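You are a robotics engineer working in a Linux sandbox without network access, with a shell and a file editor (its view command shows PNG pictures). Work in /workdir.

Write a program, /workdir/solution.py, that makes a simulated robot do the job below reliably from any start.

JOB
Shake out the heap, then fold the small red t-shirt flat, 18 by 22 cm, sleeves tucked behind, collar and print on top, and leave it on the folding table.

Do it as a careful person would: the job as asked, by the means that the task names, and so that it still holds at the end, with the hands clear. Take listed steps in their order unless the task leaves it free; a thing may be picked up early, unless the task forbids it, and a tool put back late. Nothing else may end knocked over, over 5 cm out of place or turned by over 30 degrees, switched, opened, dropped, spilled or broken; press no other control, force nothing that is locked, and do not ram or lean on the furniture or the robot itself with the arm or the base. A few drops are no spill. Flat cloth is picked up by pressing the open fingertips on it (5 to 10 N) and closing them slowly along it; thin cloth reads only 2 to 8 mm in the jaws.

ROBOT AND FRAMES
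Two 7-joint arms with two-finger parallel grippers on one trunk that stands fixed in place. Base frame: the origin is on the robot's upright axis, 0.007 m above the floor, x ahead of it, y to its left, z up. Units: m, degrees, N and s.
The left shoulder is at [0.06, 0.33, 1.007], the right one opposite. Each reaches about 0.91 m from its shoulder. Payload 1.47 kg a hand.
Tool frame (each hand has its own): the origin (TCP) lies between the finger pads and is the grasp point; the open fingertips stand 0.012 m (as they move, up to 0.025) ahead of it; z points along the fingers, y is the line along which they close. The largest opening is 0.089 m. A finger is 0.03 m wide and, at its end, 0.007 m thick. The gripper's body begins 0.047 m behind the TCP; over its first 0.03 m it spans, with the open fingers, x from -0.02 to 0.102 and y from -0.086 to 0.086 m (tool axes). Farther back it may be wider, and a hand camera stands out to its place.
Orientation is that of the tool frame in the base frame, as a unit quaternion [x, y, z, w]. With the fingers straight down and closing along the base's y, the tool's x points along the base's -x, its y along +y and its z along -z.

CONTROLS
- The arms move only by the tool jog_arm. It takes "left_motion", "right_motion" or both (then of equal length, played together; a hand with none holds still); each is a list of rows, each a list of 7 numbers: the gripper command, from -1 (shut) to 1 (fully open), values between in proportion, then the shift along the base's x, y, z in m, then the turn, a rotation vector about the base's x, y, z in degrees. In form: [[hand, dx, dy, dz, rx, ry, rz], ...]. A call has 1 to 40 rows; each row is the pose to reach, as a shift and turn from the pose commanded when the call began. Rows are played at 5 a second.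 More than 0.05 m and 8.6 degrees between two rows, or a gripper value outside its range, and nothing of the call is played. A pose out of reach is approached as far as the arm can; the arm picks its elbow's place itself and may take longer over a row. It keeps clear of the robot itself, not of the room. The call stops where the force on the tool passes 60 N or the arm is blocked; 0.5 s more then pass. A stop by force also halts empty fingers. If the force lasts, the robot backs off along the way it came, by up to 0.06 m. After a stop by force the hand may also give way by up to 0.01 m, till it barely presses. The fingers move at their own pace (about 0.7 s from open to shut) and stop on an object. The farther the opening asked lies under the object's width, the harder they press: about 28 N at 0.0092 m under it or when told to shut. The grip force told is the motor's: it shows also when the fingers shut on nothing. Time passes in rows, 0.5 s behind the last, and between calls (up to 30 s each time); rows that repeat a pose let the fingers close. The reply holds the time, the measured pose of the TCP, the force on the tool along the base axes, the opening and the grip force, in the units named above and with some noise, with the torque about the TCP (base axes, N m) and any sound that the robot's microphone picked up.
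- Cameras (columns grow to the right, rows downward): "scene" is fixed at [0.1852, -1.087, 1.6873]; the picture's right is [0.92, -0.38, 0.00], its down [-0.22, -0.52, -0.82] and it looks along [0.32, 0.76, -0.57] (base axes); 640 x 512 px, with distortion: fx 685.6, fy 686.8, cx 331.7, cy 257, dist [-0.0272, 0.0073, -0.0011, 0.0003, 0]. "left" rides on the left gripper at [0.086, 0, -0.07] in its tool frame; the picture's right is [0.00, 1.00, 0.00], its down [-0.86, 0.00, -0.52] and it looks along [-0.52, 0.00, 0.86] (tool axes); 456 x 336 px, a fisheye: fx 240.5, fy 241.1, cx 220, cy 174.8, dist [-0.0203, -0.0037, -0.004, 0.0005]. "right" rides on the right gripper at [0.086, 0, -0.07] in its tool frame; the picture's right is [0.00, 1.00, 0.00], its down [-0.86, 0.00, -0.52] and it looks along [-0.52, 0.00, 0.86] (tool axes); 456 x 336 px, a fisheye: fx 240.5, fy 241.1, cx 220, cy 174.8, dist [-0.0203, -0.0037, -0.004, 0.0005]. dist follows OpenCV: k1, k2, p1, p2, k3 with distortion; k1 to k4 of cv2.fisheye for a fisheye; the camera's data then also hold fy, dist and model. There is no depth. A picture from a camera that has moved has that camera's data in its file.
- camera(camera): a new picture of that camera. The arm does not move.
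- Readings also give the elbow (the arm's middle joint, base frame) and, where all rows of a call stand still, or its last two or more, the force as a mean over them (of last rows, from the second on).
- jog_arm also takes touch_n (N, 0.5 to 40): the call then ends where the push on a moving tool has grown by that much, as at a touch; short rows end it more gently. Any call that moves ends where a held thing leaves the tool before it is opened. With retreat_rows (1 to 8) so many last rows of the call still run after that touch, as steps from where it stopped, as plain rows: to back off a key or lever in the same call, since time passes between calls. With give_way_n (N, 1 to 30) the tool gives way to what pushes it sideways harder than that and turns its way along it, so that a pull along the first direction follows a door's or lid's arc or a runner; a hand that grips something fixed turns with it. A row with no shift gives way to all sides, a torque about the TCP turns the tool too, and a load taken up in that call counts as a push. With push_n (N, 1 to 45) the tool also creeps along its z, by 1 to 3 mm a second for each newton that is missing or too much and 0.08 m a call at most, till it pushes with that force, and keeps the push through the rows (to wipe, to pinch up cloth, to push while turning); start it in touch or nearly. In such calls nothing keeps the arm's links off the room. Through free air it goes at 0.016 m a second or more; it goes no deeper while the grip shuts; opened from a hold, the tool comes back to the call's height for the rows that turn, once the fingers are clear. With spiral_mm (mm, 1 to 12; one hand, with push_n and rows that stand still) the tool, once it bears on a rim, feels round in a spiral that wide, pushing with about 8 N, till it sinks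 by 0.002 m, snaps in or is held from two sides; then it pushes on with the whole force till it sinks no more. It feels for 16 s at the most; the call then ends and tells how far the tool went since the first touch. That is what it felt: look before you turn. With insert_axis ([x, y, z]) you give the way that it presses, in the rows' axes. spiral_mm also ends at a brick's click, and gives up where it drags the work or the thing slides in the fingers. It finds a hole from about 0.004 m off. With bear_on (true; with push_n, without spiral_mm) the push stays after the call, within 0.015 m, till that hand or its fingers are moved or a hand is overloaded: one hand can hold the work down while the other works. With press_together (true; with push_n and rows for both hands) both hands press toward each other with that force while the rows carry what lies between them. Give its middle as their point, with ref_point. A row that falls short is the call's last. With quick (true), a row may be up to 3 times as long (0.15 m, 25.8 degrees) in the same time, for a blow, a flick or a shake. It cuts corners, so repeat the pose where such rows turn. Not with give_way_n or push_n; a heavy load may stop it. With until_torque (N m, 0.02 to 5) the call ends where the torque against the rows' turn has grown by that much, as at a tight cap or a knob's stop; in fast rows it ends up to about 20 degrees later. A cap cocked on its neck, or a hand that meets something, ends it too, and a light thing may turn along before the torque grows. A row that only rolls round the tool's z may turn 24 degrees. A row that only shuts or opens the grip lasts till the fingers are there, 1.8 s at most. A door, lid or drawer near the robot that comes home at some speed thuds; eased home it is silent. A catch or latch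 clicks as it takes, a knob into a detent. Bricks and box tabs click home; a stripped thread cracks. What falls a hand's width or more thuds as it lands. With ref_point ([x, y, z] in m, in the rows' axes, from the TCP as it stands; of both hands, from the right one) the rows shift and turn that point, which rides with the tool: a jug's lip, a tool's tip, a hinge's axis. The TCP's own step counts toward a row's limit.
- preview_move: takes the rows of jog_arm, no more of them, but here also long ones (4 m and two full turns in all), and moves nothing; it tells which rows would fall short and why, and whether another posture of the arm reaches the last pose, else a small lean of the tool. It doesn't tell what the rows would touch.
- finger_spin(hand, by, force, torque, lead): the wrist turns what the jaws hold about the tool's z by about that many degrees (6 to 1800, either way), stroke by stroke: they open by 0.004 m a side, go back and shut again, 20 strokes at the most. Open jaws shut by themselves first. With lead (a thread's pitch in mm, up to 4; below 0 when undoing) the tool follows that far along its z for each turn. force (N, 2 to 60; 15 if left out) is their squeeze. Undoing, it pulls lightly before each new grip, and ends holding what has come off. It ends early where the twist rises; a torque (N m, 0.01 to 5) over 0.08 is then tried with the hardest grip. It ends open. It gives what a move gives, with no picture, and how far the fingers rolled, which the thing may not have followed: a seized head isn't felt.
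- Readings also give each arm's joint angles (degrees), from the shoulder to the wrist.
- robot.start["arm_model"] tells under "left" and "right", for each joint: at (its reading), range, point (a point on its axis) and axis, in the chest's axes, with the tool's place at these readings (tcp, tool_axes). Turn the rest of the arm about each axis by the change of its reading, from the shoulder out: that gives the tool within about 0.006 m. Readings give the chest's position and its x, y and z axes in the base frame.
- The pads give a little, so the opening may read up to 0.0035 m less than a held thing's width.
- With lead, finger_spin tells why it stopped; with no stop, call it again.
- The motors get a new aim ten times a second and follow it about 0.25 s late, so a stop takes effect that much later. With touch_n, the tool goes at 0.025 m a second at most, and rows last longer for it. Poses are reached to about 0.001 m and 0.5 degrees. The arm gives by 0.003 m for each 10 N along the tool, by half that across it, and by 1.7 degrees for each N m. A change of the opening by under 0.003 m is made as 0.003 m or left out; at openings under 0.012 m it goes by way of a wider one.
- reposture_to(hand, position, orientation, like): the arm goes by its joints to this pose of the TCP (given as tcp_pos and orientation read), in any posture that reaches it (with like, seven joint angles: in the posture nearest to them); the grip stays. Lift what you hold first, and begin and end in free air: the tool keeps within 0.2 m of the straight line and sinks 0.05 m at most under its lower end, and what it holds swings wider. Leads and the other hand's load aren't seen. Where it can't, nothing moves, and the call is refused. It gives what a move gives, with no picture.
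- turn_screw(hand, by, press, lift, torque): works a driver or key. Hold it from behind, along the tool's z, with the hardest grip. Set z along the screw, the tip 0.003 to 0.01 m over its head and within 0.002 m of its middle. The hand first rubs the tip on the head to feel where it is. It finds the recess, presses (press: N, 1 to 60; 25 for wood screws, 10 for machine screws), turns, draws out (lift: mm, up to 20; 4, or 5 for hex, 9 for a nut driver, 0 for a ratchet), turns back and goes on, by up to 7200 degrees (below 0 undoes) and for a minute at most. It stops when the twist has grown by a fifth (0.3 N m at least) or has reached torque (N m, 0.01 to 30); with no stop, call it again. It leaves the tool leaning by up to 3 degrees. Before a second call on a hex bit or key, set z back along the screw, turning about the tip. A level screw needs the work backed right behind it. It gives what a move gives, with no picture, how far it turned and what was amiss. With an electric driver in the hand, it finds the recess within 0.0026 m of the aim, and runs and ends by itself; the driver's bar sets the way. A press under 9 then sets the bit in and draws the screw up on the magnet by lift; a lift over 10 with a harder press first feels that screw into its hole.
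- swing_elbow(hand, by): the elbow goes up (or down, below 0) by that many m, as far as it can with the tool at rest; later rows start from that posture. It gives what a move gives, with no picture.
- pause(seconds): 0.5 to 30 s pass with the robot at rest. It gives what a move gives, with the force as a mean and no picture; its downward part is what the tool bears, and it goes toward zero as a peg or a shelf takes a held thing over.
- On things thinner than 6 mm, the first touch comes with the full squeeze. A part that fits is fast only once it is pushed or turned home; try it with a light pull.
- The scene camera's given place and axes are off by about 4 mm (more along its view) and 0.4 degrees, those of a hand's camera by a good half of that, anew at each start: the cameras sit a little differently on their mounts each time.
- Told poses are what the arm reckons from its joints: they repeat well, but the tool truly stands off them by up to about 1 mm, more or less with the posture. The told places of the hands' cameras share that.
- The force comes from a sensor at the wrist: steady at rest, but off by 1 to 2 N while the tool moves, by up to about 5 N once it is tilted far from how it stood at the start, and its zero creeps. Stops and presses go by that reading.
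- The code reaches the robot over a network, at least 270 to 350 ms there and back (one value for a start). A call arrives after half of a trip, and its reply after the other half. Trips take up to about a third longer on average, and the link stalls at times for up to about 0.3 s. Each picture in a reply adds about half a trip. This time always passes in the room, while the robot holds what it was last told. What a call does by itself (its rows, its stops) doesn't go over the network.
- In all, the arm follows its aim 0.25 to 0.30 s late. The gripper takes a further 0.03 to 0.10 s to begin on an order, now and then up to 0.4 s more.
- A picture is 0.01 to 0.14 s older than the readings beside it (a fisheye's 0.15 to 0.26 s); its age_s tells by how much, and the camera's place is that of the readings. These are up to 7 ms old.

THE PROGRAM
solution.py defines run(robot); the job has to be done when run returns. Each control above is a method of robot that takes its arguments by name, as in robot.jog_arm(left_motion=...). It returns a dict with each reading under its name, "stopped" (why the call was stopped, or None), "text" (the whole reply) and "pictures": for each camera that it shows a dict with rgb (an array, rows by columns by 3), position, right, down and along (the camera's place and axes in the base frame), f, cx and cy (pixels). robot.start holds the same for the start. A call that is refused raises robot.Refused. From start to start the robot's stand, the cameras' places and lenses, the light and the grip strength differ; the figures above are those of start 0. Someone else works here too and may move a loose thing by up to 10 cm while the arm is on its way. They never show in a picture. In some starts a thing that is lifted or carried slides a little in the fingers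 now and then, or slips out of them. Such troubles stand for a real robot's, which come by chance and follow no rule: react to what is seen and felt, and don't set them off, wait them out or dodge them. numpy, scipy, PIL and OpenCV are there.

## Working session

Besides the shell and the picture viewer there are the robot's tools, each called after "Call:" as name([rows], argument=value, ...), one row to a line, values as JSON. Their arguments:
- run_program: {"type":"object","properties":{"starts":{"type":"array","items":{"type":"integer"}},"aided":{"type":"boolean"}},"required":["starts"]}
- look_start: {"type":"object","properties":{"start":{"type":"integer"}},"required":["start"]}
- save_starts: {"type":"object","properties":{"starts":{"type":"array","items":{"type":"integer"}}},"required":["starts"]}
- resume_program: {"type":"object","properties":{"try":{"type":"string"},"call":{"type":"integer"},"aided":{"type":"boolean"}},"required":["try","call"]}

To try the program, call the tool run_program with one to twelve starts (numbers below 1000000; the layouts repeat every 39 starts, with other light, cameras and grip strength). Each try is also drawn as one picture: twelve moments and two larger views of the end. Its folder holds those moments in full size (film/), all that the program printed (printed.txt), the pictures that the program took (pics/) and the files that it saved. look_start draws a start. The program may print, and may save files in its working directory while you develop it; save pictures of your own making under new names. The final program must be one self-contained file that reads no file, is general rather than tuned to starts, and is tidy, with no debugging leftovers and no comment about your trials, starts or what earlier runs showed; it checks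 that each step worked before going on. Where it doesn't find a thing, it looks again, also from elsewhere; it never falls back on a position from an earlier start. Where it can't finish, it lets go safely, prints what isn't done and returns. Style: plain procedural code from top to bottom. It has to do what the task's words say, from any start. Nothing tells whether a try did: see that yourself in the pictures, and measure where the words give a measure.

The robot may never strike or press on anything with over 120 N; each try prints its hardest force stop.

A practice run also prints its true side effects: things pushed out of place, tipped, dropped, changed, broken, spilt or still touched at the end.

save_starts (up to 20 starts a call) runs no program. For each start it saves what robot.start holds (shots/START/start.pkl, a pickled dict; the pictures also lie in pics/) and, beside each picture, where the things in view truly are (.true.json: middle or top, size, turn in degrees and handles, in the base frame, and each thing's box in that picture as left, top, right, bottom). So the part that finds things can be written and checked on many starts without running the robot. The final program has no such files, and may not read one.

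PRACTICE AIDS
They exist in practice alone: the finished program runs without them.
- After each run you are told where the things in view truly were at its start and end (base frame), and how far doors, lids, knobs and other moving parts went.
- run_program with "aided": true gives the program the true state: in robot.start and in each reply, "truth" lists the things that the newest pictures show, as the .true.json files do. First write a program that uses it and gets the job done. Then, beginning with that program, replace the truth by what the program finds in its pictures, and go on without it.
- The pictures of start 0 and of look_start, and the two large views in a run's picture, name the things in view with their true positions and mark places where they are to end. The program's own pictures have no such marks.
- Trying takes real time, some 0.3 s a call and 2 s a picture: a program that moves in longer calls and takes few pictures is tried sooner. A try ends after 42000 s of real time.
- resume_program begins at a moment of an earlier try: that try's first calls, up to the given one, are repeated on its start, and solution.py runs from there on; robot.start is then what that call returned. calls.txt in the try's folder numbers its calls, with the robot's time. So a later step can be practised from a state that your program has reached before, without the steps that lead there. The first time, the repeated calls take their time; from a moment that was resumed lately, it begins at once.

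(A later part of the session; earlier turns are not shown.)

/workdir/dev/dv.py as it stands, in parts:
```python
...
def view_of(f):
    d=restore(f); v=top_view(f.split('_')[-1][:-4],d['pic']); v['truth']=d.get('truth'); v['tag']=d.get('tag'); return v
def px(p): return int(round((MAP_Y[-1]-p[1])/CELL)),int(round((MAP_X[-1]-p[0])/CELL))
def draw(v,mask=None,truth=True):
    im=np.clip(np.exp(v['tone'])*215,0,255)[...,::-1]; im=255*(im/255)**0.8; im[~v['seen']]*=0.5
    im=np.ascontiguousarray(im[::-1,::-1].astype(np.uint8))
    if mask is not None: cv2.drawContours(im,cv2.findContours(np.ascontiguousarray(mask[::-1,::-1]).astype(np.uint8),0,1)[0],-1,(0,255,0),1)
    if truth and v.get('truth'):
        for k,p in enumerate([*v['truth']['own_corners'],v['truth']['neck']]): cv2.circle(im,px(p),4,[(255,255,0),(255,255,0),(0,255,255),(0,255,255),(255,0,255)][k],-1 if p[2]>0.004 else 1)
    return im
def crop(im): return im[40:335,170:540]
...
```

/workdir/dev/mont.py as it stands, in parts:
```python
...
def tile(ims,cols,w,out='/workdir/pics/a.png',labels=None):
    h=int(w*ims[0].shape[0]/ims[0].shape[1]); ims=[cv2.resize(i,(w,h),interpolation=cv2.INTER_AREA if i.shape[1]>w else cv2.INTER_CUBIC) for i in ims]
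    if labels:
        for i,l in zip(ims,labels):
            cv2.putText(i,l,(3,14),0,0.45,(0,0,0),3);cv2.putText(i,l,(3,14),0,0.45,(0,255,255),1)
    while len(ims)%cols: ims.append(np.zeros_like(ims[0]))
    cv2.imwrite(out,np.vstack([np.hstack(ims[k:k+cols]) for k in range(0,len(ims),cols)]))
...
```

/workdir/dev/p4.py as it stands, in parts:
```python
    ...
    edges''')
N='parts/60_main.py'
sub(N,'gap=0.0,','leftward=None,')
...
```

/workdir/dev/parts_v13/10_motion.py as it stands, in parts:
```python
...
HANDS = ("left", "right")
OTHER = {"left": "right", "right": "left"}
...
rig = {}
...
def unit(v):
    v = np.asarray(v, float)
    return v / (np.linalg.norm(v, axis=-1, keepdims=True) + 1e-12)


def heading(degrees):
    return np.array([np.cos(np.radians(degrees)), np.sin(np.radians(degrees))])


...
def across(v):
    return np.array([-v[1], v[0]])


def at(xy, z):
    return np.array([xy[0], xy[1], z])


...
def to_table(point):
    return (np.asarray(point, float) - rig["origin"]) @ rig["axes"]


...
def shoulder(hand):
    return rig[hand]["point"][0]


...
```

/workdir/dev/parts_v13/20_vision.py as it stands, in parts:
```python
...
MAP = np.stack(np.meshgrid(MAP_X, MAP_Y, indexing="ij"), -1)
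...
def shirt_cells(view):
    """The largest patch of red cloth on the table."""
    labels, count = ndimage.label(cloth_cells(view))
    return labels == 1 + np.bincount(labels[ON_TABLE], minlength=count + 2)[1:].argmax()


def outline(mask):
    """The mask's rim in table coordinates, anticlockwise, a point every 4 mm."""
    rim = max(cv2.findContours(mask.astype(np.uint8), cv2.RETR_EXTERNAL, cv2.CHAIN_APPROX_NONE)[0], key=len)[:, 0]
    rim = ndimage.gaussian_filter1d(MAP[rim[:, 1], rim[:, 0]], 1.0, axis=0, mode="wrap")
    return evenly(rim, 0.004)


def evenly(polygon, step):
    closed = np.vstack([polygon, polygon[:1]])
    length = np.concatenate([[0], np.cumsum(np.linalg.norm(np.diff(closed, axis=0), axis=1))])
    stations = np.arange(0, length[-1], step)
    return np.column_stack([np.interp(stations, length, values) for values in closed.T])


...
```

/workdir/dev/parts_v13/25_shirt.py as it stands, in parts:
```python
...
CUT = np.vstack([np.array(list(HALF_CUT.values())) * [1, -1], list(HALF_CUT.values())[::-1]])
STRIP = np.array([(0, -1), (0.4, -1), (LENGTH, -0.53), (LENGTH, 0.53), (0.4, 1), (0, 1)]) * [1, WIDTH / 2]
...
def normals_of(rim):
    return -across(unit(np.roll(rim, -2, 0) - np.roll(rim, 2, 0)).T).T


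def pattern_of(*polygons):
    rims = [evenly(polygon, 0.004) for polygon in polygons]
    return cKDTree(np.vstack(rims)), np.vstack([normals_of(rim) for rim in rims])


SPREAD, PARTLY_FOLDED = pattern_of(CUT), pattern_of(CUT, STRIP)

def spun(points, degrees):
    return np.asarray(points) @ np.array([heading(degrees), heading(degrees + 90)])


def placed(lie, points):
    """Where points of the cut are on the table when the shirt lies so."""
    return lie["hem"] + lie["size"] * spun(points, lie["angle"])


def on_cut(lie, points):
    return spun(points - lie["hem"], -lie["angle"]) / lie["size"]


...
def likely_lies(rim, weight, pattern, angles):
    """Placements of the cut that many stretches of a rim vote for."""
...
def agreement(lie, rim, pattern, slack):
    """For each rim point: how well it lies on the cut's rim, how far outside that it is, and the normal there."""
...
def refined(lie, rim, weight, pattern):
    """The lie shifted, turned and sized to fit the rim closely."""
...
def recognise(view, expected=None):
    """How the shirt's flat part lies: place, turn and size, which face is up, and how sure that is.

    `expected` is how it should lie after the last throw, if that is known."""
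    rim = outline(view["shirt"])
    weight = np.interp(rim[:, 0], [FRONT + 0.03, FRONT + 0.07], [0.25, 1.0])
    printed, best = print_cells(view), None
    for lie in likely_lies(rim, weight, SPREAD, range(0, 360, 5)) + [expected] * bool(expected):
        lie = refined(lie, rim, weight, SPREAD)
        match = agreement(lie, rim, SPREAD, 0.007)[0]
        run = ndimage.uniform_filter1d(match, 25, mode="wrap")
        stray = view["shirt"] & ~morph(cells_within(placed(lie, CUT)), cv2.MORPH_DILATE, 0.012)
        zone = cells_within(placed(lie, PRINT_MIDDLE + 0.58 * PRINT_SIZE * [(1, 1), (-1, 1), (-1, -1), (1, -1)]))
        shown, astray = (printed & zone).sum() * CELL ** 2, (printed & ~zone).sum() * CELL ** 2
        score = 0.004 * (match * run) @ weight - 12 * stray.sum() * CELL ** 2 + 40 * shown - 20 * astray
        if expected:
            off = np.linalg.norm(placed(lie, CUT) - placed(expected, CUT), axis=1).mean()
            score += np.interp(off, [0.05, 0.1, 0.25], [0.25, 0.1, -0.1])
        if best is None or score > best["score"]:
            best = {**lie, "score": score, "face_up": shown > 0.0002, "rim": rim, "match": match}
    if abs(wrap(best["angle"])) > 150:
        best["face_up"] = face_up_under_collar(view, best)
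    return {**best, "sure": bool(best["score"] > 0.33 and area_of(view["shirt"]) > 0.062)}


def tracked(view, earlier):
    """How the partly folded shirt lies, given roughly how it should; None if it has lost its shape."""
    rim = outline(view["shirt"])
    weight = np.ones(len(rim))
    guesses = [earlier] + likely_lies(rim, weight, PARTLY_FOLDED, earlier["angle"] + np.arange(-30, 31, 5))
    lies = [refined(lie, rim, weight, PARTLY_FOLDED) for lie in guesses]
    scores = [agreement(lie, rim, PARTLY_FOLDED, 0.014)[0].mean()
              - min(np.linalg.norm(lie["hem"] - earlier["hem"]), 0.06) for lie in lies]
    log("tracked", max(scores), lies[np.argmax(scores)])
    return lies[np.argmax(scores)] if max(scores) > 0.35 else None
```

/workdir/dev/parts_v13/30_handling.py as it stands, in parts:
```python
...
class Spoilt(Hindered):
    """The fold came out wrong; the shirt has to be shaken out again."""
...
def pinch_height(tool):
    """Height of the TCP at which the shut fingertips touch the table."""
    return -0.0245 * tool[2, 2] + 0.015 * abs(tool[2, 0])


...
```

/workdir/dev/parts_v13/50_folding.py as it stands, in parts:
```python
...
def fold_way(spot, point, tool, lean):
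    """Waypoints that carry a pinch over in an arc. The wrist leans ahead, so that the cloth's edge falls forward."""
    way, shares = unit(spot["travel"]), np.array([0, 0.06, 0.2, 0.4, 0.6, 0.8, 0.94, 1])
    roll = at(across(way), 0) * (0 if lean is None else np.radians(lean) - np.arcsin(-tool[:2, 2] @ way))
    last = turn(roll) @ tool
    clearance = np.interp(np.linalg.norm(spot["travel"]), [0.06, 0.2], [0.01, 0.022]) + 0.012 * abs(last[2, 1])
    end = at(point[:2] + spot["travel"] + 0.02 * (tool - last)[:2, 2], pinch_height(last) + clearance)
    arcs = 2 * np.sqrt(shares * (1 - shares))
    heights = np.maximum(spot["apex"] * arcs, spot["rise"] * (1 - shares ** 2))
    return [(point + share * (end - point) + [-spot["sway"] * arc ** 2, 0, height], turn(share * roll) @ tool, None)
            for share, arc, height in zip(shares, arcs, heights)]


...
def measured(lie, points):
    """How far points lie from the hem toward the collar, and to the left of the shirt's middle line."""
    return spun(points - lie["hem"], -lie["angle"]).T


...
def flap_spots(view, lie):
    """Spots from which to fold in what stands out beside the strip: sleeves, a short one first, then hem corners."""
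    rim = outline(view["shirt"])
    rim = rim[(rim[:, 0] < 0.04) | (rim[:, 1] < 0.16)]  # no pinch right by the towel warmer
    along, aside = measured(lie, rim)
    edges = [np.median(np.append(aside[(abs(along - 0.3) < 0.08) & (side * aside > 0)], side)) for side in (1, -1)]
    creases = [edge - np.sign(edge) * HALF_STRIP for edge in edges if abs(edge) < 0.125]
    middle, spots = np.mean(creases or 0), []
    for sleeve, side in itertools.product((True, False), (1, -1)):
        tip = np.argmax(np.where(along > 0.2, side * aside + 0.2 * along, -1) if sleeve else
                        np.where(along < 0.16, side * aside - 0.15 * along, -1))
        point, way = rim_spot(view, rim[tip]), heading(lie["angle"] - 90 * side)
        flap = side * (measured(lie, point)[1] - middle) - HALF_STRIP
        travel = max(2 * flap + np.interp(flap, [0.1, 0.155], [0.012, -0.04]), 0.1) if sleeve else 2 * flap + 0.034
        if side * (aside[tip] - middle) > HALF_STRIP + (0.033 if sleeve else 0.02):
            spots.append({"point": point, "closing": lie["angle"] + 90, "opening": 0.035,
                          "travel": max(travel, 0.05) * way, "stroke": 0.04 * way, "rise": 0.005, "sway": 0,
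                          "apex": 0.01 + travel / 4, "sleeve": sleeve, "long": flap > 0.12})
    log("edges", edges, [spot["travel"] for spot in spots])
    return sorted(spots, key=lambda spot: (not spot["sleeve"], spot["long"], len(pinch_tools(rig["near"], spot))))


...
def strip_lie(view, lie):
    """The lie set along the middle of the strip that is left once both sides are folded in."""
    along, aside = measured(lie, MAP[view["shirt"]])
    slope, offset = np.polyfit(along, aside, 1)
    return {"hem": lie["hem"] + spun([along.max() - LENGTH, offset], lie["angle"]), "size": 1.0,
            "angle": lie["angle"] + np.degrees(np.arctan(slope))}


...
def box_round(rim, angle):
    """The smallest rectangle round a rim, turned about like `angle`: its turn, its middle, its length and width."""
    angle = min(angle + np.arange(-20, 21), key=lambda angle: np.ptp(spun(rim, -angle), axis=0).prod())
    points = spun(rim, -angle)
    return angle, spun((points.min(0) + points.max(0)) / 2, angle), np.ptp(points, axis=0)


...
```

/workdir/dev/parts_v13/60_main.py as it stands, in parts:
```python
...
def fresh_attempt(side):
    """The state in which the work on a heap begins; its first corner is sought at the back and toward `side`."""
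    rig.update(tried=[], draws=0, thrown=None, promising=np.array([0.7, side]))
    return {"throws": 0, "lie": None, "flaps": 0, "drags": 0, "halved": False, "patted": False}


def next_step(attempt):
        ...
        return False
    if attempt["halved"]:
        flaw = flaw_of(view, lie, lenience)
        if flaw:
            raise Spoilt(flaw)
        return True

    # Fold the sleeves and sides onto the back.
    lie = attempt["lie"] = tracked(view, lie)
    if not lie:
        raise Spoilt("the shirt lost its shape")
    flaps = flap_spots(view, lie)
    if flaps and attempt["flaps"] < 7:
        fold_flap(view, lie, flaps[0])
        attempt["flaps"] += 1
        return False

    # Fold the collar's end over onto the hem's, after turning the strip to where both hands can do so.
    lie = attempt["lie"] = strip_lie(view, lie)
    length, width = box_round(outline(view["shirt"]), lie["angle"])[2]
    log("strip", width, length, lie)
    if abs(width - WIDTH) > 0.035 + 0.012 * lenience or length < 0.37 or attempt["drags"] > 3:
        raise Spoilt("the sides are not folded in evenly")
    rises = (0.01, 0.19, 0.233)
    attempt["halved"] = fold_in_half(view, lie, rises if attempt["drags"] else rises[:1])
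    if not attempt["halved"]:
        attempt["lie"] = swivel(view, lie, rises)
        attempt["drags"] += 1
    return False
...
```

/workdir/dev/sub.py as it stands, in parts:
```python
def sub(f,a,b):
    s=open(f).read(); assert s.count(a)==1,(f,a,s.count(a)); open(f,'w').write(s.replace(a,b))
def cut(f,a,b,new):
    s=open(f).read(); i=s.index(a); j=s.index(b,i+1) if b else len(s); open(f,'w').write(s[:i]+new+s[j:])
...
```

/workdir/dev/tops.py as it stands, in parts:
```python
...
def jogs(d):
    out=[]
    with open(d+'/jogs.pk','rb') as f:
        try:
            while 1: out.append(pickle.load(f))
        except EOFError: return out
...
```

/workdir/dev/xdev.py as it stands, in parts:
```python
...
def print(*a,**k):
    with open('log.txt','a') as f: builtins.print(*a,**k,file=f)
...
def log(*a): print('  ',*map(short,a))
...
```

```bash
cd /workdir/dev; cat > t111.py <<'E'
from t110 import *
E=[];ims=[];lab=[]
for c in chains:
    v=view_of(c[0]['f0']); v['shirt']=shirt_cells(v); lie=recognise(v,c[0]['lie']); n=c[0]['T0']['neck'][:2]; rim=lie['rim']
    al,as_=measured(lie,rim); row=[measured(lie,n)[1]]
    for w in(0.08,0.11,0.14):
        top=rim[(al>0.35)&(abs(as_)<w)]
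        best=max((({**lie,'hem':placed(lie,[dx,dy])}) for dx in np.arange(-0.012,0.013,0.003) for dy in np.arange(-0.024,0.025,0.002)),key=lambda l:np.exp(-(SPREAD[0].query(on_cut(l,top))[0]/0.006)**2).mean())
        row.append(measured(best,n)[1])
    for k in(4,10):
        l2=refined(lie,rim,np.where((al>0.35)&(abs(as_)<0.12),k,0.5),SPREAD); row.append(measured(l2,n)[1])
    E.append(row)
    im=draw(v); cv2.polylines(im,[np.array([px(p) for p in placed(lie,CUT)])],True,(0,255,0),1); ims.append(crop(im)); lab.append(f"{c[0]['d'][9:11]}.{c[0]['n']}{c[0]['stand']} {1000*row[0]:.0f}")
E=1000*np.array(E); print(E.mean(0).round(1),E.std(0).round(1),abs(E).max(0).round(0))
tile(ims[-18:],6,320,labels=lab[-18:])
E
python3 t111.py
```

```text
[-0.4 -1.4 -1.1 -0.9 -1.6 -2.1] [ 6.9 11.5  8.9  7.6  6.4  7.4] [16. 34. 34. 19. 26. 32.]
```

View /workdir/pics/a.png

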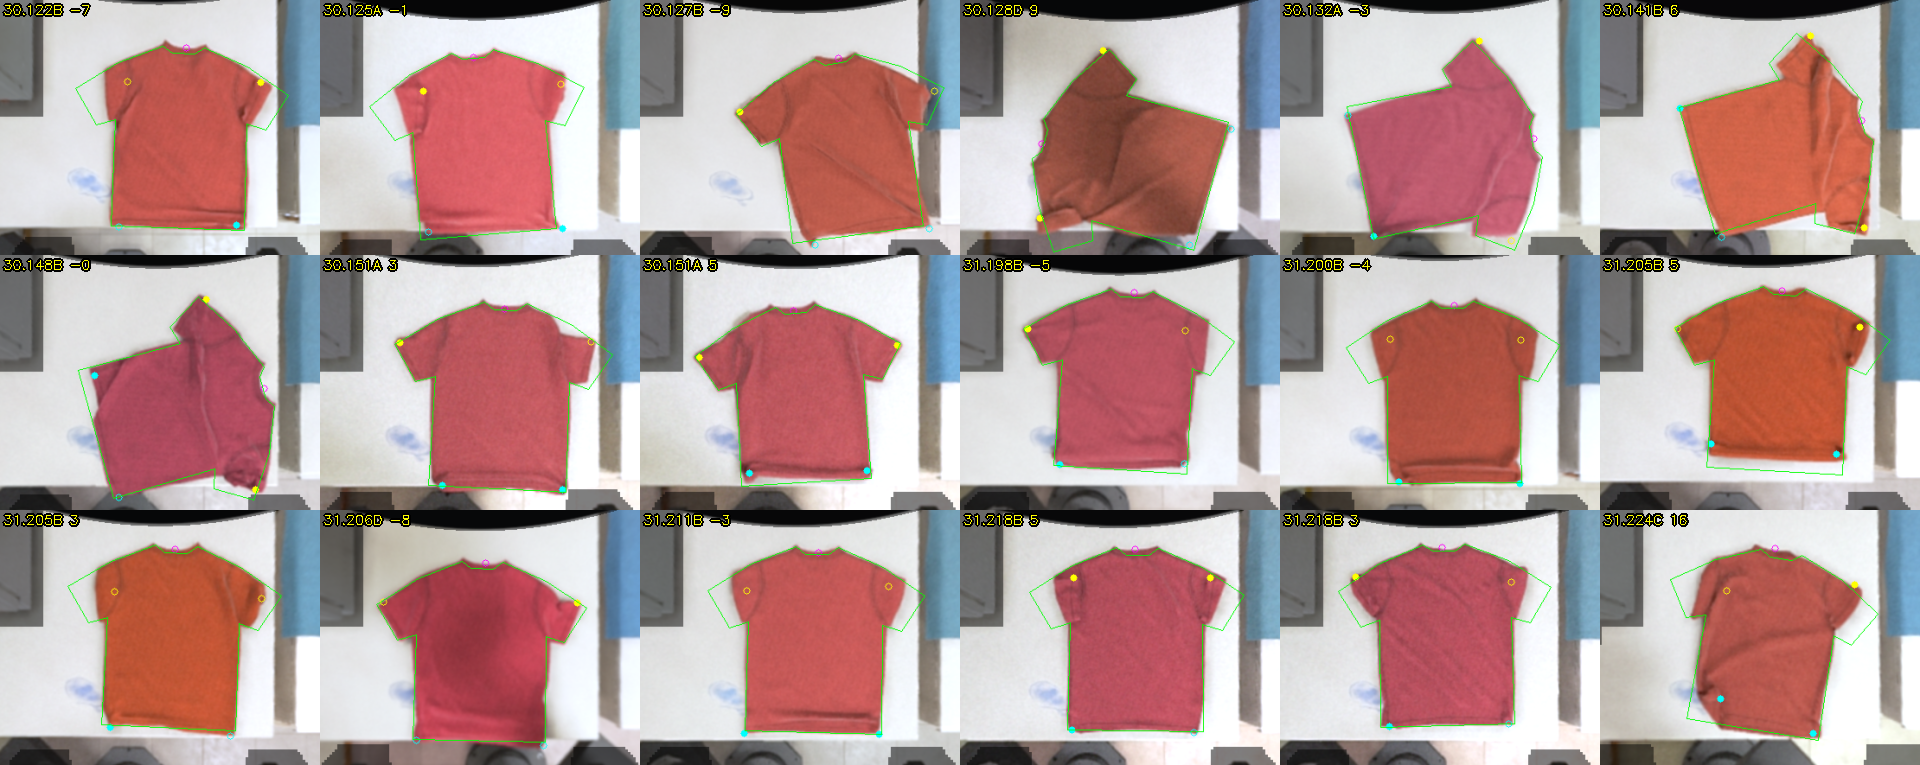

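```bash
cd /workdir/dev; cat t102.py; python3 t102.py 029 030 031 | cut -c1-250
```

```text
"""half folds: the strip's rim before, drawn over the packet, in the strip's axes"""
from tops import *
ims=[];lab=[]
for d in sorted(sum([glob.glob(f'../runs/{p}_start*') for p in sys.argv[1:]],[])):
    n=int(d.split('start')[-1]); L=open(d+'/log.txt').read().split('\n'); J=jogs(d)
    for i,l in enumerate(L):
        if not(l.strip().startswith('carry') and l.endswith('True') and l.count(':(')==2 and 'None None' not in l): continue
        b=[x.split() for x in L[:i] if x.startswith('==')][-1]; a=[x.split() for x in L[i:] if x.startswith('==')]
        if not a: continue
        s=[x for x in L[:i] if 'strip' in x][-1]; lie=dict(hem=np.array(eval(re.search(r'hem:(\[.*?\])',s)[1])),angle=float(re.search(r'angle:([-\d.]+)',s)[1]),size=1)
        f0,f1=[glob.glob(f'{d}/{x[1]}_*')[0] for x in(b,a[0])]
        v0=view_of(f0); t0=rig['now']['t']; r0=outline(shirt_cells(v0)); v1=view_of(f1); t1=rig['now']['t']
        K=[k for k,(_,kw,e) in enumerate(J) if t0<e['t']<t1 and 'push_n' in kw]
        if not K: continue
        k=K[-1]; two=[]
        for v in(v0,v1):
            im=draw(v,None); cv2.polylines(im,[np.array([px(p) for p in r0])],True,(0,160,0),1)
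            for h in HANDS:
                for kk,c in((k,(255,0,0)),(k+1,(0,0,0))):
                    e=J[kk][2]; M=rig['axes'].T@Rotation.from_quat(e[h+'_orientation']).as_matrix(); p=to_table(e[h+'_tcp_pos'])+0.02*M[:,2]
                    cv2.circle(im,px(p),2,c,-1); cv2.line(im,px(p),px(p-0.04*M[:,2]),c,1)
            c=px(placed(lie,[0.21,0])); W=cv2.getRotationMatrix2D(tuple(map(float,c)),-lie['angle'],1.3); W[:,2]+=np.array([85,165])-c
            two.append(cv2.warpAffine(im,W,(170,330)))
        ims.append(np.hstack(two)); lab.append(f"{d[9:11]}.{n} {lie['angle']:.0f}")
        m=lambda p:(1000*measured(lie,p[...,:2])).round().astype(int).T
        print(lab[-1],'neck',m(v0['truth']['neck']),m(v1['truth']['neck']),'hem moved',(m(v1['truth']['own_corners'][:2])-m(v0['truth']['own_corners'][:2])).mean(0),[x.strip() for x in L[i:] if 'rect' in x][:1])
tile(ims,6,320,labels=lab)
29.43 -102 neck [409 -27] [419 -26] hem moved [4.5 1. ] ['rect 0.193 0.231 0.902 96.840 0.011 0.003']
29.43 -103 neck [411 -19] [-53 -10] hem moved [-2.5  3.5] ['rect 0.193 0.231 0.902 96.840 0.011 0.003']
29.45 102 neck [415 -20] [-15 -28] hem moved [8.5 1. ] ['rect 0.194 0.214 0.833 68.880 0.014 0.019']
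29.48 -100 neck [412 -20] [-14 -15] hem moved [ 6.5 -0.5] ['rect 0.182 0.219 0.818 74.000 0.017 0.009']
29.52 97 neck [408   8] [-10   5] hem moved [1.  2.5] ['rect 0.223 0.211 0.832 62.760 0.010 0.011']
29.53 -98 neck [416 -15] [-2  4] hem moved [-6. 15.] []
29.55 102 neck [407 -17] [-14 -23] hem moved [ 4.  -2.5] ['rect 0.214 0.213 0.845 88.160 0.011 0.004']
29.89 77 neck [408  13] [19 24] hem moved [ 0. -6.] ['rect 0.195 0.213 0.819 64.880 0.022 0.026']
29.95 -104 neck [418 -17] [13  2] hem moved [ 9.5 19. ] ['rect 58.920']
30.117 -104 neck [415  10] [-26  21] hem moved [-1.  5.] ['rect 0.190 0.217 0.885 79.800 0.010 0.007']
30.122 96 neck [408  15] [-16   4] hem moved [-5.  0.] ['rect 0.182 0.218 0.875 88.880 0.014 -0.001']
30.125 -101 neck [407  -9] [-27  -6] hem moved [-15.5 -10.5] ['rect 0.195 0.209 0.797 74.200 0.004 0.009']
30.128 78 neck [410   9] [-5 10] hem moved [  3. -14.] ['rect 0.177 0.211 0.848 64.160 0.017 0.003']
30.132 -102 neck [415  -4] [-36  12] hem moved [4.5 2.5] ['rect 0.150 0.233 0.831 87.280 0.008 0.009']
30.141 290 neck [409 -19] [-63 -11] hem moved [-10.   4.] ['rect 0.195 0.234 0.900 98.440 0.016 0.011']
30.148 275 neck [406  -1] [24 -7] hem moved [-15. -10.] ['rect 0.181 0.244 0.788 86.720 0.017 0.002']
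30.151 -110 neck [406  10] [-33  21] hem moved [ 8. -1.] ['rect 0.186 0.225 0.897 97.800 0.001 0.011']
31.198 99 neck [402 -39] [-29 -45] hem moved [-23.5   7. ] ['rect 0.201 0.208 0.775 64.920 0.006 0.012']
31.200 107 neck [401 -50] [-51 -58] hem moved [-14.   11.5] ['rect 0.194 0.212 0.797 72.320 0.012 0.001']
31.205 104 neck [410  16] [-14  -3] hem moved [3. 3.] []
31.206 -105 neck [408  27] [-3 30] hem moved [1.  3.5] ['rect 0.176 0.207 0.829 65.040 0.010 0.004']
31.211 94 neck [409  -7] [-9 -7] hem moved [ 5. -8.] ['rect 0.159 0.213 0.853 71.920 0.006 0.009']
31.218 101 neck [412 -14] [-11  -9] hem moved [-1. -3.] ['rect 0.183 0.217 0.843 72.320 0.011 0.009']
31.218 97 neck [406 -23] [-44 -33] hem moved [  5.5 -11.5] []
31.224 -81 neck [417  15] [27 14] hem moved [ 2.  13.5] ['rect 0.200 0.208 0.848 64.400 0.018 0.022']
```

```bash
cd /workdir/dev; cat > t112.py <<'E'
"""half folds: crease per side"""
from tops import *
X=[];Y=[]
for d in sorted(sum([glob.glob(f'../runs/{p}_start*') for p in sys.argv[1:]],[])):
    n=int(d.split('start')[-1]); L=open(d+'/log.txt').read().split('\n'); J=jogs(d)
    for i,l in enumerate(L):
        if not(l.strip().startswith('carry') and l.endswith('True') and l.count(':(')==2 and 'None None' not in l): continue
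        b=[x.split() for x in L[:i] if x.startswith('==')][-1]; a=[x.split() for x in L[i:] if x.startswith('==')]
        if not a: continue
        s=[x for x in L[:i] if 'strip' in x][-1]; lie=dict(hem=np.array(eval(re.search(r'hem:(\[.*?\])',s)[1])),angle=float(re.search(r'angle:([-\d.]+)',s)[1]),size=1)
        f0,f1=[glob.glob(f'{d}/{x[1]}_*')[0] for x in(b,a[0])]
        v0=view_of(f0); t0=rig['now']['t']; v1=view_of(f1); t1=rig['now']['t']; A,S=measured(lie,MAP[shirt_cells(v1)])
        K=[k for k,(_,kw,e) in enumerate(J) if t0<e['t']<t1 and 'push_n' in kw]
        if not K or A.max()>0.3: continue
        k=K[-1]; up=heading(lie['angle']); o=f"{d[9:11]}.{n:<4d}"; far=max(HANDS,key=lambda h:np.linalg.norm(shoulder(h)[:2]-[0,-0.05]))
        for h in (far,OTHER[far]):
            (p0,M0),(p1,M1)=[(to_table(e[h+'_tcp_pos']),rig['axes'].T@Rotation.from_quat(e[h+'_orientation']).as_matrix()) for e in(J[k][2],J[k+1][2])]
            c=p0[:2]+max(0.0,0.0225*np.linalg.norm(M0[:2,2])+0.015*M0[2,2])*unit(M0[:2,2]); al,as_=measured(lie,c)
            tr=-((p1+0.02*M1[:,2])-(p0+0.02*M0[:,2]))[:2]@up; side=np.sign(as_)
            X.append(dict(pin=al,tr=tr,ask=abs(M0[:2,1]@across(up)),l0=M0[:2,2]@up,l1=-M1[:2,2]@up,far=float(h==far),w=J[k][2][h+'_gripper_width']*100)); m=abs(S-0.045*side)<0.01; Y.append(A[m].max())
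            o+=f" | pin{1000*al:4.0f} tr{1000*tr:4.0f} ask{X[-1]['ask']:.1f} l1{X[-1]['l1']:5.1f} w{10*X[-1]['w']:4.1f} crease{1000*Y[-1]:4.0f} end{1000*A[m].min():4.0f}"
        print(o)
Y=np.array(Y); col=lambda k:np.array([x[k] for x in X]); y=Y-col('pin')+col('tr')/2
for keys in([],['ask'],['l1'],['far'],['w'],['l0'],['ask','far']):
    A=np.column_stack([np.ones(len(Y))]+[col(k) for k in keys]); b=np.linalg.lstsq(A,y,rcond=None)[0]; e=y-A@b; H=np.diag(A@np.linalg.pinv(A)); print(keys,b.round(4),round(1000*np.sqrt(np.mean((e/(1-H))**2)),1))
E
python3 t112.py 029 030 031
```

```text
29.43   | pin 403 tr 374 ask1.0 l1 -0.4 w 2.9 crease 171 end -62 | pin 373 tr 334 ask0.0 l1  0.0 w 6.5 crease 171 end -63
29.45   | pin 378 tr 338 ask0.0 l1 -0.6 w 6.4 crease 193 end  -3 | pin 397 tr 390 ask0.3 l1 -0.1 w 1.9 crease 172 end -16
29.48   | pin 384 tr 351 ask0.3 l1 -0.1 w 6.8 crease 185 end -23 | pin 397 tr 375 ask0.0 l1  0.1 w 7.2 crease 186 end -33
29.52   | pin 384 tr 349 ask0.0 l1 -0.6 w 6.5 crease 199 end -13 | pin 373 tr 341 ask0.3 l1 -0.1 w 6.7 crease 165 end -15
29.53   | pin 392 tr 354 ask0.7 l1  0.4 w 7.2 crease 171 end -41 | pin 399 tr 379 ask0.0 l1  0.4 w 6.4 crease 181 end -25
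29.55   | pin 377 tr 340 ask0.0 l1 -0.5 w 4.0 crease 198 end  -0 | pin 385 tr 369 ask0.3 l1 -0.1 w 2.9 crease 158 end  -9
29.89   | pin 410 tr 393 ask0.3 l1 -0.2 w 1.9 crease 200 end   7 | pin 380 tr 340 ask0.7 l1 -0.2 w 1.9 crease 198 end -11
29.95   | pin 391 tr 356 ask0.0 l1 -0.3 w 2.4 crease 207 end  -0 | pin 387 tr 360 ask0.0 l1 -0.0 w 6.8 crease 193 end  -2
30.117  | pin 394 tr 365 ask0.9 l1 -0.4 w 4.4 crease 170 end -47 | pin 400 tr 386 ask0.5 l1 -0.0 w 2.9 crease 185 end -23
30.122  | pin 400 tr 379 ask0.5 l1 -0.6 w 6.5 crease 193 end -15 | pin 393 tr 387 ask0.5 l1  0.1 w 6.0 crease 183 end -26
30.125  | pin 381 tr 336 ask0.3 l1 -0.1 w 1.9 crease 176 end -30 | pin 406 tr 391 ask0.0 l1  0.1 w 1.9 crease 132 end -55
30.128  | pin 402 tr 382 ask0.5 l1 -0.2 w 3.0 crease 162 end -12 | pin 387 tr 351 ask0.3 l1 -0.1 w 2.3 crease 195 end  -3
30.132  | pin 408 tr 388 ask0.5 l1 -0.2 w 7.1 crease 172 end -55 | pin 393 tr 370 ask0.0 l1  0.1 w 6.8 crease 177 end -39
30.141  | pin 395 tr 367 ask0.7 l1 -0.2 w 3.6 crease 157 end -71 | pin 390 tr 354 ask0.5 l1 -0.1 w 2.4 crease 167 end -69
30.148  | pin 404 tr 392 ask0.0 l1 -0.1 w 3.2 crease 179 end -28 | pin 376 tr 320 ask0.9 l1 -0.1 w 7.6 crease 153 end -44
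30.151  | pin 395 tr 373 ask0.5 l1 -0.1 w 6.3 crease 174 end -43 | pin 388 tr 365 ask0.0 l1  0.2 w 6.9 crease 170 end -49
31.198  | pin 392 tr 372 ask0.3 l1 -0.5 w 2.7 crease 191 end -12 | pin 391 tr 375 ask0.9 l1 -0.3 w 3.1 crease 144 end -24
31.200  | pin 392 tr 364 ask0.5 l1 -0.5 w 3.1 crease 148 end -31 | pin 396 tr 382 ask0.9 l1  0.1 w 6.2 crease 160 end -55
31.205  | pin 396 tr 365 ask0.0 l1 -0.6 w 1.9 crease 192 end -21 | pin 392 tr 379 ask0.5 l1 -0.0 w 7.6 crease 141 end -32
31.206  | pin 386 tr 352 ask0.0 l1 -0.3 w 6.8 crease 198 end  -4 | pin 394 tr 373 ask0.5 l1 -0.1 w 3.3 crease 161 end  -9
31.211  | pin 387 tr 356 ask0.5 l1 -0.4 w 5.7 crease 193 end -15 | pin 406 tr 397 ask0.3 l1 -0.1 w 7.1 crease 196 end -12
31.218  | pin 386 tr 352 ask0.0 l1 -0.6 w 7.6 crease 186 end -21 | pin 401 tr 398 ask0.5 l1 -0.1 w 2.7 crease 145 end -37
31.218  | pin 387 tr 356 ask0.5 l1 -0.6 w 3.5 crease 169 end -55 | pin 395 tr 385 ask0.7 l1 -0.1 w 2.4 crease 170 end -42
31.224  | pin 392 tr 357 ask0.7 l1 -0.7 w 8.4 crease 172 end -22 | pin 412 tr 397 ask0.7 l1 -0.3 w 2.0 crease 202 end -11
[] [-0.0326] 17.6
['ask'] [-0.0238 -0.0241] 16.3
['l1'] [-0.0356 -0.0156] 17.4
['far'] [-0.0358  0.0063] 17.7
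['w'] [-0.0346  0.0043] 18.0
['l0'] [-0.027  -0.0443] 15.7
['ask', 'far'] [-0.0268 -0.0237  0.0057] 16.4
```

```bash
cd /workdir/dev; python3 t102.py 030 031 >/dev/null; python3 -c "
import cv2; print(cv2.imread('/workdir/pics/a.png').shape)"
```

```text
(930, 1920, 3)
```

View /workdir/pics/a.png

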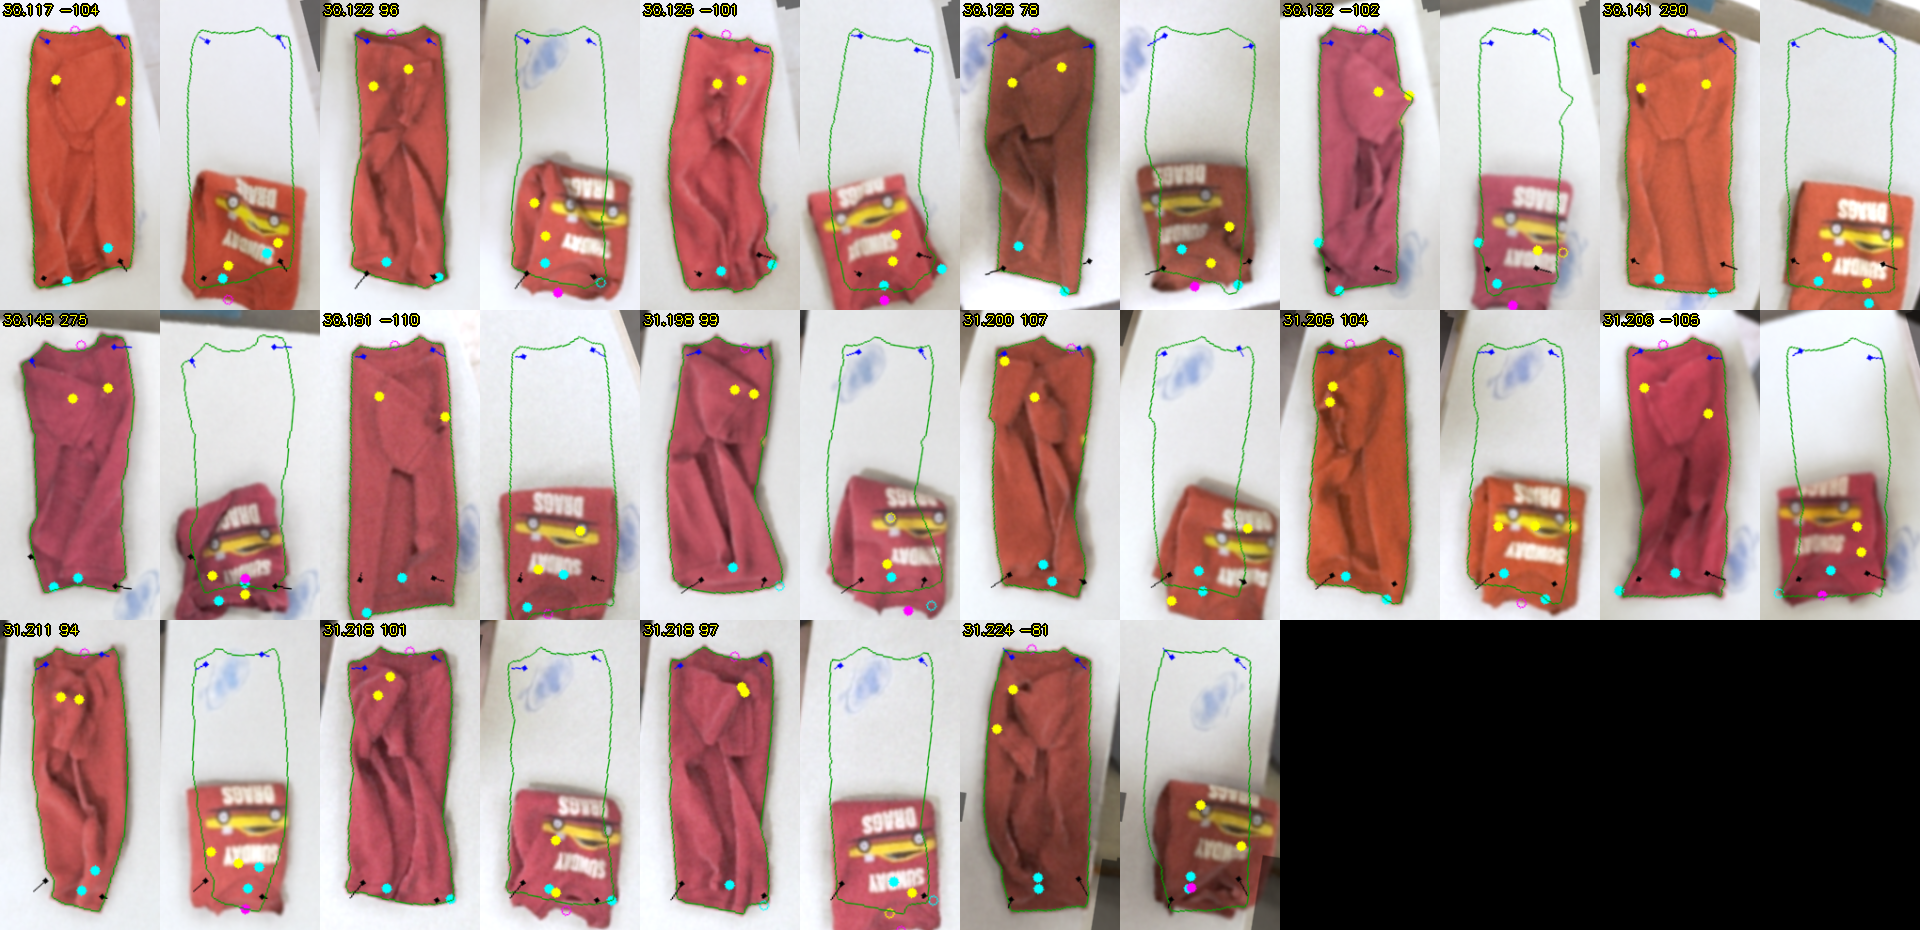

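```bash
cd /workdir/dev; diff -rq parts parts_v13; cat > /tmp/ed1.py <<'E'
from sub import *
cut(R,'def pattern_of','def spun','''def pattern_of(polygon):
    rim = evenly(polygon, 0.004)
    return cKDTree(rim), normals_of(rim)


SPREAD = pattern_of(CUT)


''')
cut(R,'def tracked',None,'''def tracked(rim, expected, shape):
    """How the partly folded shirt lies, by the shape that its rim last had; None if little is left of that."""
    weight, pattern = np.ones(len(rim)), pattern_of(shape)
    guesses = [expected] + likely_lies(rim, weight, pattern, expected["angle"] + np.arange(-30, 31, 5))
    lies = [refined(lie, rim, weight, pattern) for lie in guesses]
    scores = [agreement(lie, rim, pattern, 0.012)[0].mean()
              - min(np.linalg.norm(placed(lie, STRIP) - placed(expected, STRIP), axis=1).mean(), 0.06) for lie in lies]
    log("tracked", max(scores), lies[np.argmax(scores)])
    return lies[np.argmax(scores)] if max(scores) > 0.33 else None
''')
N='parts/60_main.py'
sub(N,'''    lie = attempt["lie"] = tracked(view, lie)
    if not lie:
        raise Spoilt("the shirt lost its shape")
''','''    rim = outline(view["shirt"])
    lie = tracked(rim, lie, attempt["shape"])
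    if not lie:
        raise Spoilt("the shirt lost its shape")
    attempt.update(lie=lie, shape=on_cut(lie, rim))
''')
sub(N,'''    lie = attempt["lie"] = strip_lie(view, lie)
    length, width = box_round(outline(view["shirt"]), lie["angle"])[2]
''','''    lie = strip_lie(view, lie)
    attempt.update(lie=lie, shape=on_cut(lie, rim))
    length, width = box_round(rim, lie["angle"])[2]
''')
sub(N,'{"throws": 0, "lie": None, "flaps": 0,','{"throws": 0, "lie": None, "shape": CUT, "flaps": 0,')
sub(F,'''        travel = max(2 * flap + np.interp(flap, [0.1, 0.155], [0.012, -0.04]), 0.1) if sleeve else 2 * flap + 0.034
''','''        travel = 0.02 + (max(1.67 * flap, 0.08) if sleeve else max(2.05 * flap, 0.04))
''')
sub(F,'''"opening": 0.035,
                          "travel": max(travel, 0.05) * way,''','''"opening": 0.035, "bite": 0.03,
                          "travel": travel * way,''')
sub(F,'''    end = at(point[:2] + spot["travel"] + 0.02 * (tool - last)[:2, 2], pinch_height(last) + clearance)
''','''    travel = spot["travel"] - spot.get("bite", 0) * abs(tool[:2, 1] @ across(way)) * way  # jaws set askew bite deeper
    end = at(point[:2] + travel + 0.02 * (tool - last)[:2, 2], pinch_height(last) + clearance)
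''')
E
python3 /tmp/ed1.py 2>&1 || PYTHONPATH=. python3 /tmp/ed1.py; diff -rq parts parts_v13; cat world.py
```

```text
Traceback (most recent call last):
  File "/tmp/ed1.py", line 1, in <module>
    from sub import *
ModuleNotFoundError: No module named 'sub'
Files parts/25_shirt.py and parts_v13/25_shirt.py differ
Files parts/50_folding.py and parts_v13/50_folding.py differ
Files parts/60_main.py and parts_v13/60_main.py differ
"""fake robot with an origami shirt, for logic + kinematics tests"""
from fake import *
from matplotlib_free import inside
from scipy import ndimage
HALF=np.array([(0,-0.42),(0.155,-0.42),(0.152,-0.173),(0.196,-0.187),(0.246,-0.105),(0.15,-0.042),(0.048,0),(0.028,-0.014),(0,-0.017)])
POLY=np.vstack([HALF,HALF[-2:0:-1]*[-1,1]])
G=np.stack(np.meshgrid(np.arange(-.25,.25,.002),np.arange(-.43,.01,.002)),-1).reshape(-1,2); G=G[inside(POLY,G)]
def un(v): return v/np.linalg.norm(v)
def ac(v): return np.array([-v[1],v[0]])
class World(Fake):
    def __init__(s,i,seed=0):
        super().__init__(i); s.R,s.o=true_frame(i); s.rng=np.random.default_rng(seed+i); s.held={}; s.high=False; s.rays={}
        s.U=G*s.rng.uniform(.97,1.03); s.X=s.U.copy(); s.up=np.ones(len(G),bool); s.lay=np.zeros(len(G))
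        for k in range(4):
            a=s.rng.uniform(0,7); s.fold(s.X.mean(0)+0.03*np.array([np.cos(a),np.sin(a)]),np.array([np.cos(a),np.sin(a)]))
        s.X+=[-0.19-s.X[:,0].min(),0.0-s.X[:,1].mean()]
    def flat(s,c,ang,up):
        d=np.array([np.cos(ang),np.sin(ang)]); s.X=c+np.outer(s.U[:,1]+0.21,d)-np.outer(s.U[:,0],ac(d))*(1 if up else -1); s.up[:]=up; s.lay[:]=0
    def fold(s,p,n,top=True):
        d=(s.X-p)@n; m=d>0; s.X[m]-=2*np.outer(d[m],n); s.up[m]^=True; s.lay[m]=(2*s.lay.max()+1 if top else 2*s.lay.min()-1)-s.lay[m]
    def tcp(s,h): return (np.array(s.r[h+'_tcp_pos'])-s.o)@s.R
    def jog_arm(s,**k):
        if 'touch_n' in k and len(s.held)==2 and s.tcp('left')[2]>0.2:
            g=np.linalg.norm(s.U[s.held['left']]-s.U[s.held['right']])
            n=1+sum(np.linalg.norm(np.array(s.r['left_tcp_pos'])+a[1:4]-s.r['right_tcp_pos']-b[1:4])<g for a,b in zip(k['left_motion'],k['right_motion'])); cut=n<len(k['left_motion'])
            k['left_motion']=k['left_motion'][:n];k['right_motion']=k['right_motion'][:n]; r=super().jog_arm(**k)
            if cut: r['stopped']='as was asked'
            return r
        before={h:s.tcp(h) for h in('left','right')}
        r=super().jog_arm(**k)
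        for h in('left','right'):
            if h+'_motion' in k and k[h+'_motion'][-1][0]<-0.99 and h not in s.held:
                d=np.linalg.norm(s.X-s.tcp(h)[:2],axis=1); s.held[h]=np.argmin(np.maximum(d,0.004)-1e-6*s.lay)
        if getattr(s,'laid',0) and len(s.held)==2 and r['left_gripper_width']<0.01: s.X+=(s.tcp('left')-before['left'])[:2]
        s.high|=any(s.tcp(h)[2]>0.3 for h in s.held)
        if len(s.held)==2 and s.tcp('left')[2]<0.1<before['left'][2]: s.dir=before['left'][:2]+np.array(k['left_motion'][-5][1:4])@s.R[:,:2]-s.tcp('left')[:2]
        opened=[h for h in s.held if r[h+'_gripper_width']>0.01]
        if not opened: s.top=max(r_[3] for h in('left','right') for r_ in k.get(h+'_motion',[]))
        if len(opened)==1<len(s.held): del s.held[opened[0]]; opened=[]
        if s.held and (opened or (s.high and all(s.tcp(h)[2]<0.1 for h in s.held))):
            P=[(before[h] if opened else s.tcp(h))[:2] for h in s.held]; tw=np.sign(before[list(s.held)[0]][1]-P[0][1]+1e-9); I=list(s.held.values()); U=s.U-s.U[I[0]]
            if not s.high:
                p=s.X[I].mean(0); q=np.mean(P,0)
                if getattr(s,'laid',0): pass
                elif len(I)==2 and s.top<0.03:
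                    a=np.angle(complex(*(P[1]-P[0]))/complex(*(s.X[I[1]]-s.X[I[0]]))); s.X=q+(s.X-p)@Rz(a)[:2,:2].T
                elif np.linalg.norm(q-p)<0.012: pass
                elif (q-p)@(p-s.X.mean(0))>0: s.X+=q-p
                else: s.fold((p+q)/2,un(p-q))
            elif len(I)==2:
                e=un(U[I[1]]); E=un(P[1]-P[0]); sg=np.sign(U.mean(0)@ac(e)); SG=np.sign(ac(E)@s.dir)
                s.X=P[0]+np.outer(U@e,E)+np.outer(U@ac(e),ac(E))*sg*SG; s.up[:]=sg*SG>0; s.lay[:]=0; s.fold(P[0]-0.022*SG*ac(E),-SG*ac(E),s.rng.random()<.5)
            else:
                e=un(U.mean(0)); s.X=P[0]+tw*(np.outer(U@e,[0,1])+np.outer(U@ac(e),[-1,0])); s.up[:]=True; s.lay[:]=0
                for n in([1,-.25*tw],[-1,-.25*tw])*3: s.fold(P[0]-[0,0.06*tw],un(np.array(n)),s.rng.random()<.5)
            s.laid=not opened; s.held={} if opened else s.held; s.high=False
        return r
    def camera(s,camera):
        p=dict(s.start['pictures'][camera])
        if camera not in s.rays:
            H,W=p['rgb'].shape[:2]; s.rays[camera]=ray({**p,'right':[1,0,0],'down':[0,1,0],'along':[0,0,1]},np.stack(np.meshgrid(np.arange(W),np.arange(H)),-1)).reshape(H,W,3)
        if camera!='scene':
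            M=Rot.from_quat(s.r[camera+'_orientation']).as_matrix(); p.update(position=s.r[camera+'_tcp_pos']+M@[0.086,0,-0.07],right=M[:,1],down=M@un(np.array([-.86,0,-.52])),along=M@un(np.array([-.52,0,.86])))
        D=s.rays[camera]@np.array([p['right'],p['down'],p['along']])@s.R; e=(p['position']-s.o)@s.R; Q=e[:2]+D[...,:2]*(-e[2]/np.minimum(D[...,2:],-1e-3))
        col=np.tile(np.array([150,40,45],np.uint8),(len(G),1)); u,v=np.abs(G[:,0]),-G[:,1]
        col[s.up&(u<.044)&((abs(v-.09)<.014)|(abs(v-.175)<.014))]=(215,215,205); col[s.up&(u<.066)&(abs(v-.138)<.011)]=(200,170,30)
        im=np.full((600,700,3),180,np.uint8); o=np.argsort(s.lay,kind='stable'); ij=((s.X[o]+[.5,.7])/.002)
        J=(ij[:,None]+[(.25,.25),(.75,.25),(.25,.75),(.75,.75)]).astype(int).reshape(-1,2); im[J[:,0],J[:,1]]=np.repeat(col[o],4,0)
        p['rgb']=cv2.remap(im,((Q[...,1]+.7)/.002).astype('f4'),((Q[...,0]+.5)/.002).astype('f4'),1,borderValue=(180,180,180))
        K=[np.argmin(np.linalg.norm(G-q,axis=1)) for q in((-.155,-.42),(.155,-.42),(.246,-.105),(-.246,-.105),(0,0))]; B=np.c_[s.X[K],np.zeros(5)]@s.R.T+s.o
        return {'text':'','pictures':{camera:p},'truth':[dict(name='shirt',own_corners=B[:4],neck=B[4],lies_open=round((im[...,0]!=180).sum()/len(G)*0.9,2))]}
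if __name__=='__main__':
    for i in sys.argv[1:]:
        d=f'/tmp/fake/w_start{i}'; os.system(f'rm -rf {d}; mkdir -p {d}'); os.chdir(d)
        sp=importlib.util.spec_from_file_location('sol','/workdir/solution.py');m=importlib.util.module_from_spec(sp);sp.loader.exec_module(m)
        try: m.run(World(int(i)%39,int(i)//39))
        except Exception:
            import traceback; print('start',i,traceback.format_exc()[-500:])
```

```bash
cd /workdir/dev; for n in 185 197 215 241; do grep -B4 -A6 " pass" ../runs/031_start$n/log.txt | grep -E "==|pair|pass|lie" | cut -c1-170; echo; done; cat sq3.py
```

```text
   lie 0.641 True down 172.386 [0.151, -0.097] 1.022 area 0.099
   pair 1.491 [0.119, -0.243] [0.153, 0.056] [[0.012, 0.146], [0.018, -0.148]] 
   pass [-0.1, 0.226] True
== s063 543s 0.45 0.052

   lie 0.564 True up 173.750 [0.109, -0.054] 1.009 area 0.089
   pair 1.488 [0.11, 0.096] [0.081, -0.2] [[0.015, 0.148], [0.012, -0.147]] 
   pass [-0.1, 0.27] True
== s059 640s 0.49 0.043
== s060 643s 0.49 0.043

   lie 0.730 True down 168.956 [0.16, -0.112] 1.017 area 0.106
   pair 1.520 [0.12, -0.254] [0.173, 0.036] [[0.012, 0.144], [0.015, -0.145]] 
   pass [-0.1, 0.246] True
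== s014 146s 0.51 0.052

   lie 0.681 True down 176.784 [0.174, -0.06] 1.014 area 0.104
   pair 1.471 [0.158, -0.208] [0.166, 0.088] [[0.008, 0.146], [0.016, -0.145]] 
   pass [-0.1, 0.256] True
== s032 318s 0.49 0.044

"""fold-stage top views"""
from dv import *
ims=[];lab=[]
for k in sys.argv[3:]:
    r,n=k.split('s'); a,b=r.split('.'); d=f'../runs/0{a}_start{b}'; lo,hi=map(int,n.split('-'))
    from tops import jogs
    J=jogs(d); fs=[f for f in sorted(glob.glob(d+'/s*_top_*')) if lo<=int(f.split('/')[-1][1:4])<=hi]; T=[pickle.load(open(f,'rb'))['r']['t'] for f in fs]+[0]
    for i,f in enumerate(fs):
        v=view_of(f); im=draw(v,None); c=px(MAP[shirt_cells(v)].mean(0))
        for _,kw,b_ in J:
            if 'push_n' in kw and T[i]<b_['t']<T[i+1]:
                for h in HANDS:
                    if h+'_motion' in kw:
                        M=rig['axes'].T@Rotation.from_quat(b_[h+'_orientation']).as_matrix(); p=to_table(b_[h+'_tcp_pos'])+0.02*M[:,2]; y=M[:,1]*0.018
                        cv2.line(im,px(p-y),px(p+y),(0,200,0),1); cv2.putText(im,f"{h[0]}{b_[h+'_gripper_width']*1000:.1f}",px(p+[0.025,0.02,0]),0,0.4,(255,0,0),1)
        ims.append(cv2.getRectSubPix(im,(270,270),tuple(map(float,c)))); lab.append(b+f.split('/')[-1][:4])
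tile(ims,int(sys.argv[1]),int(sys.argv[2]),labels=lab)
```

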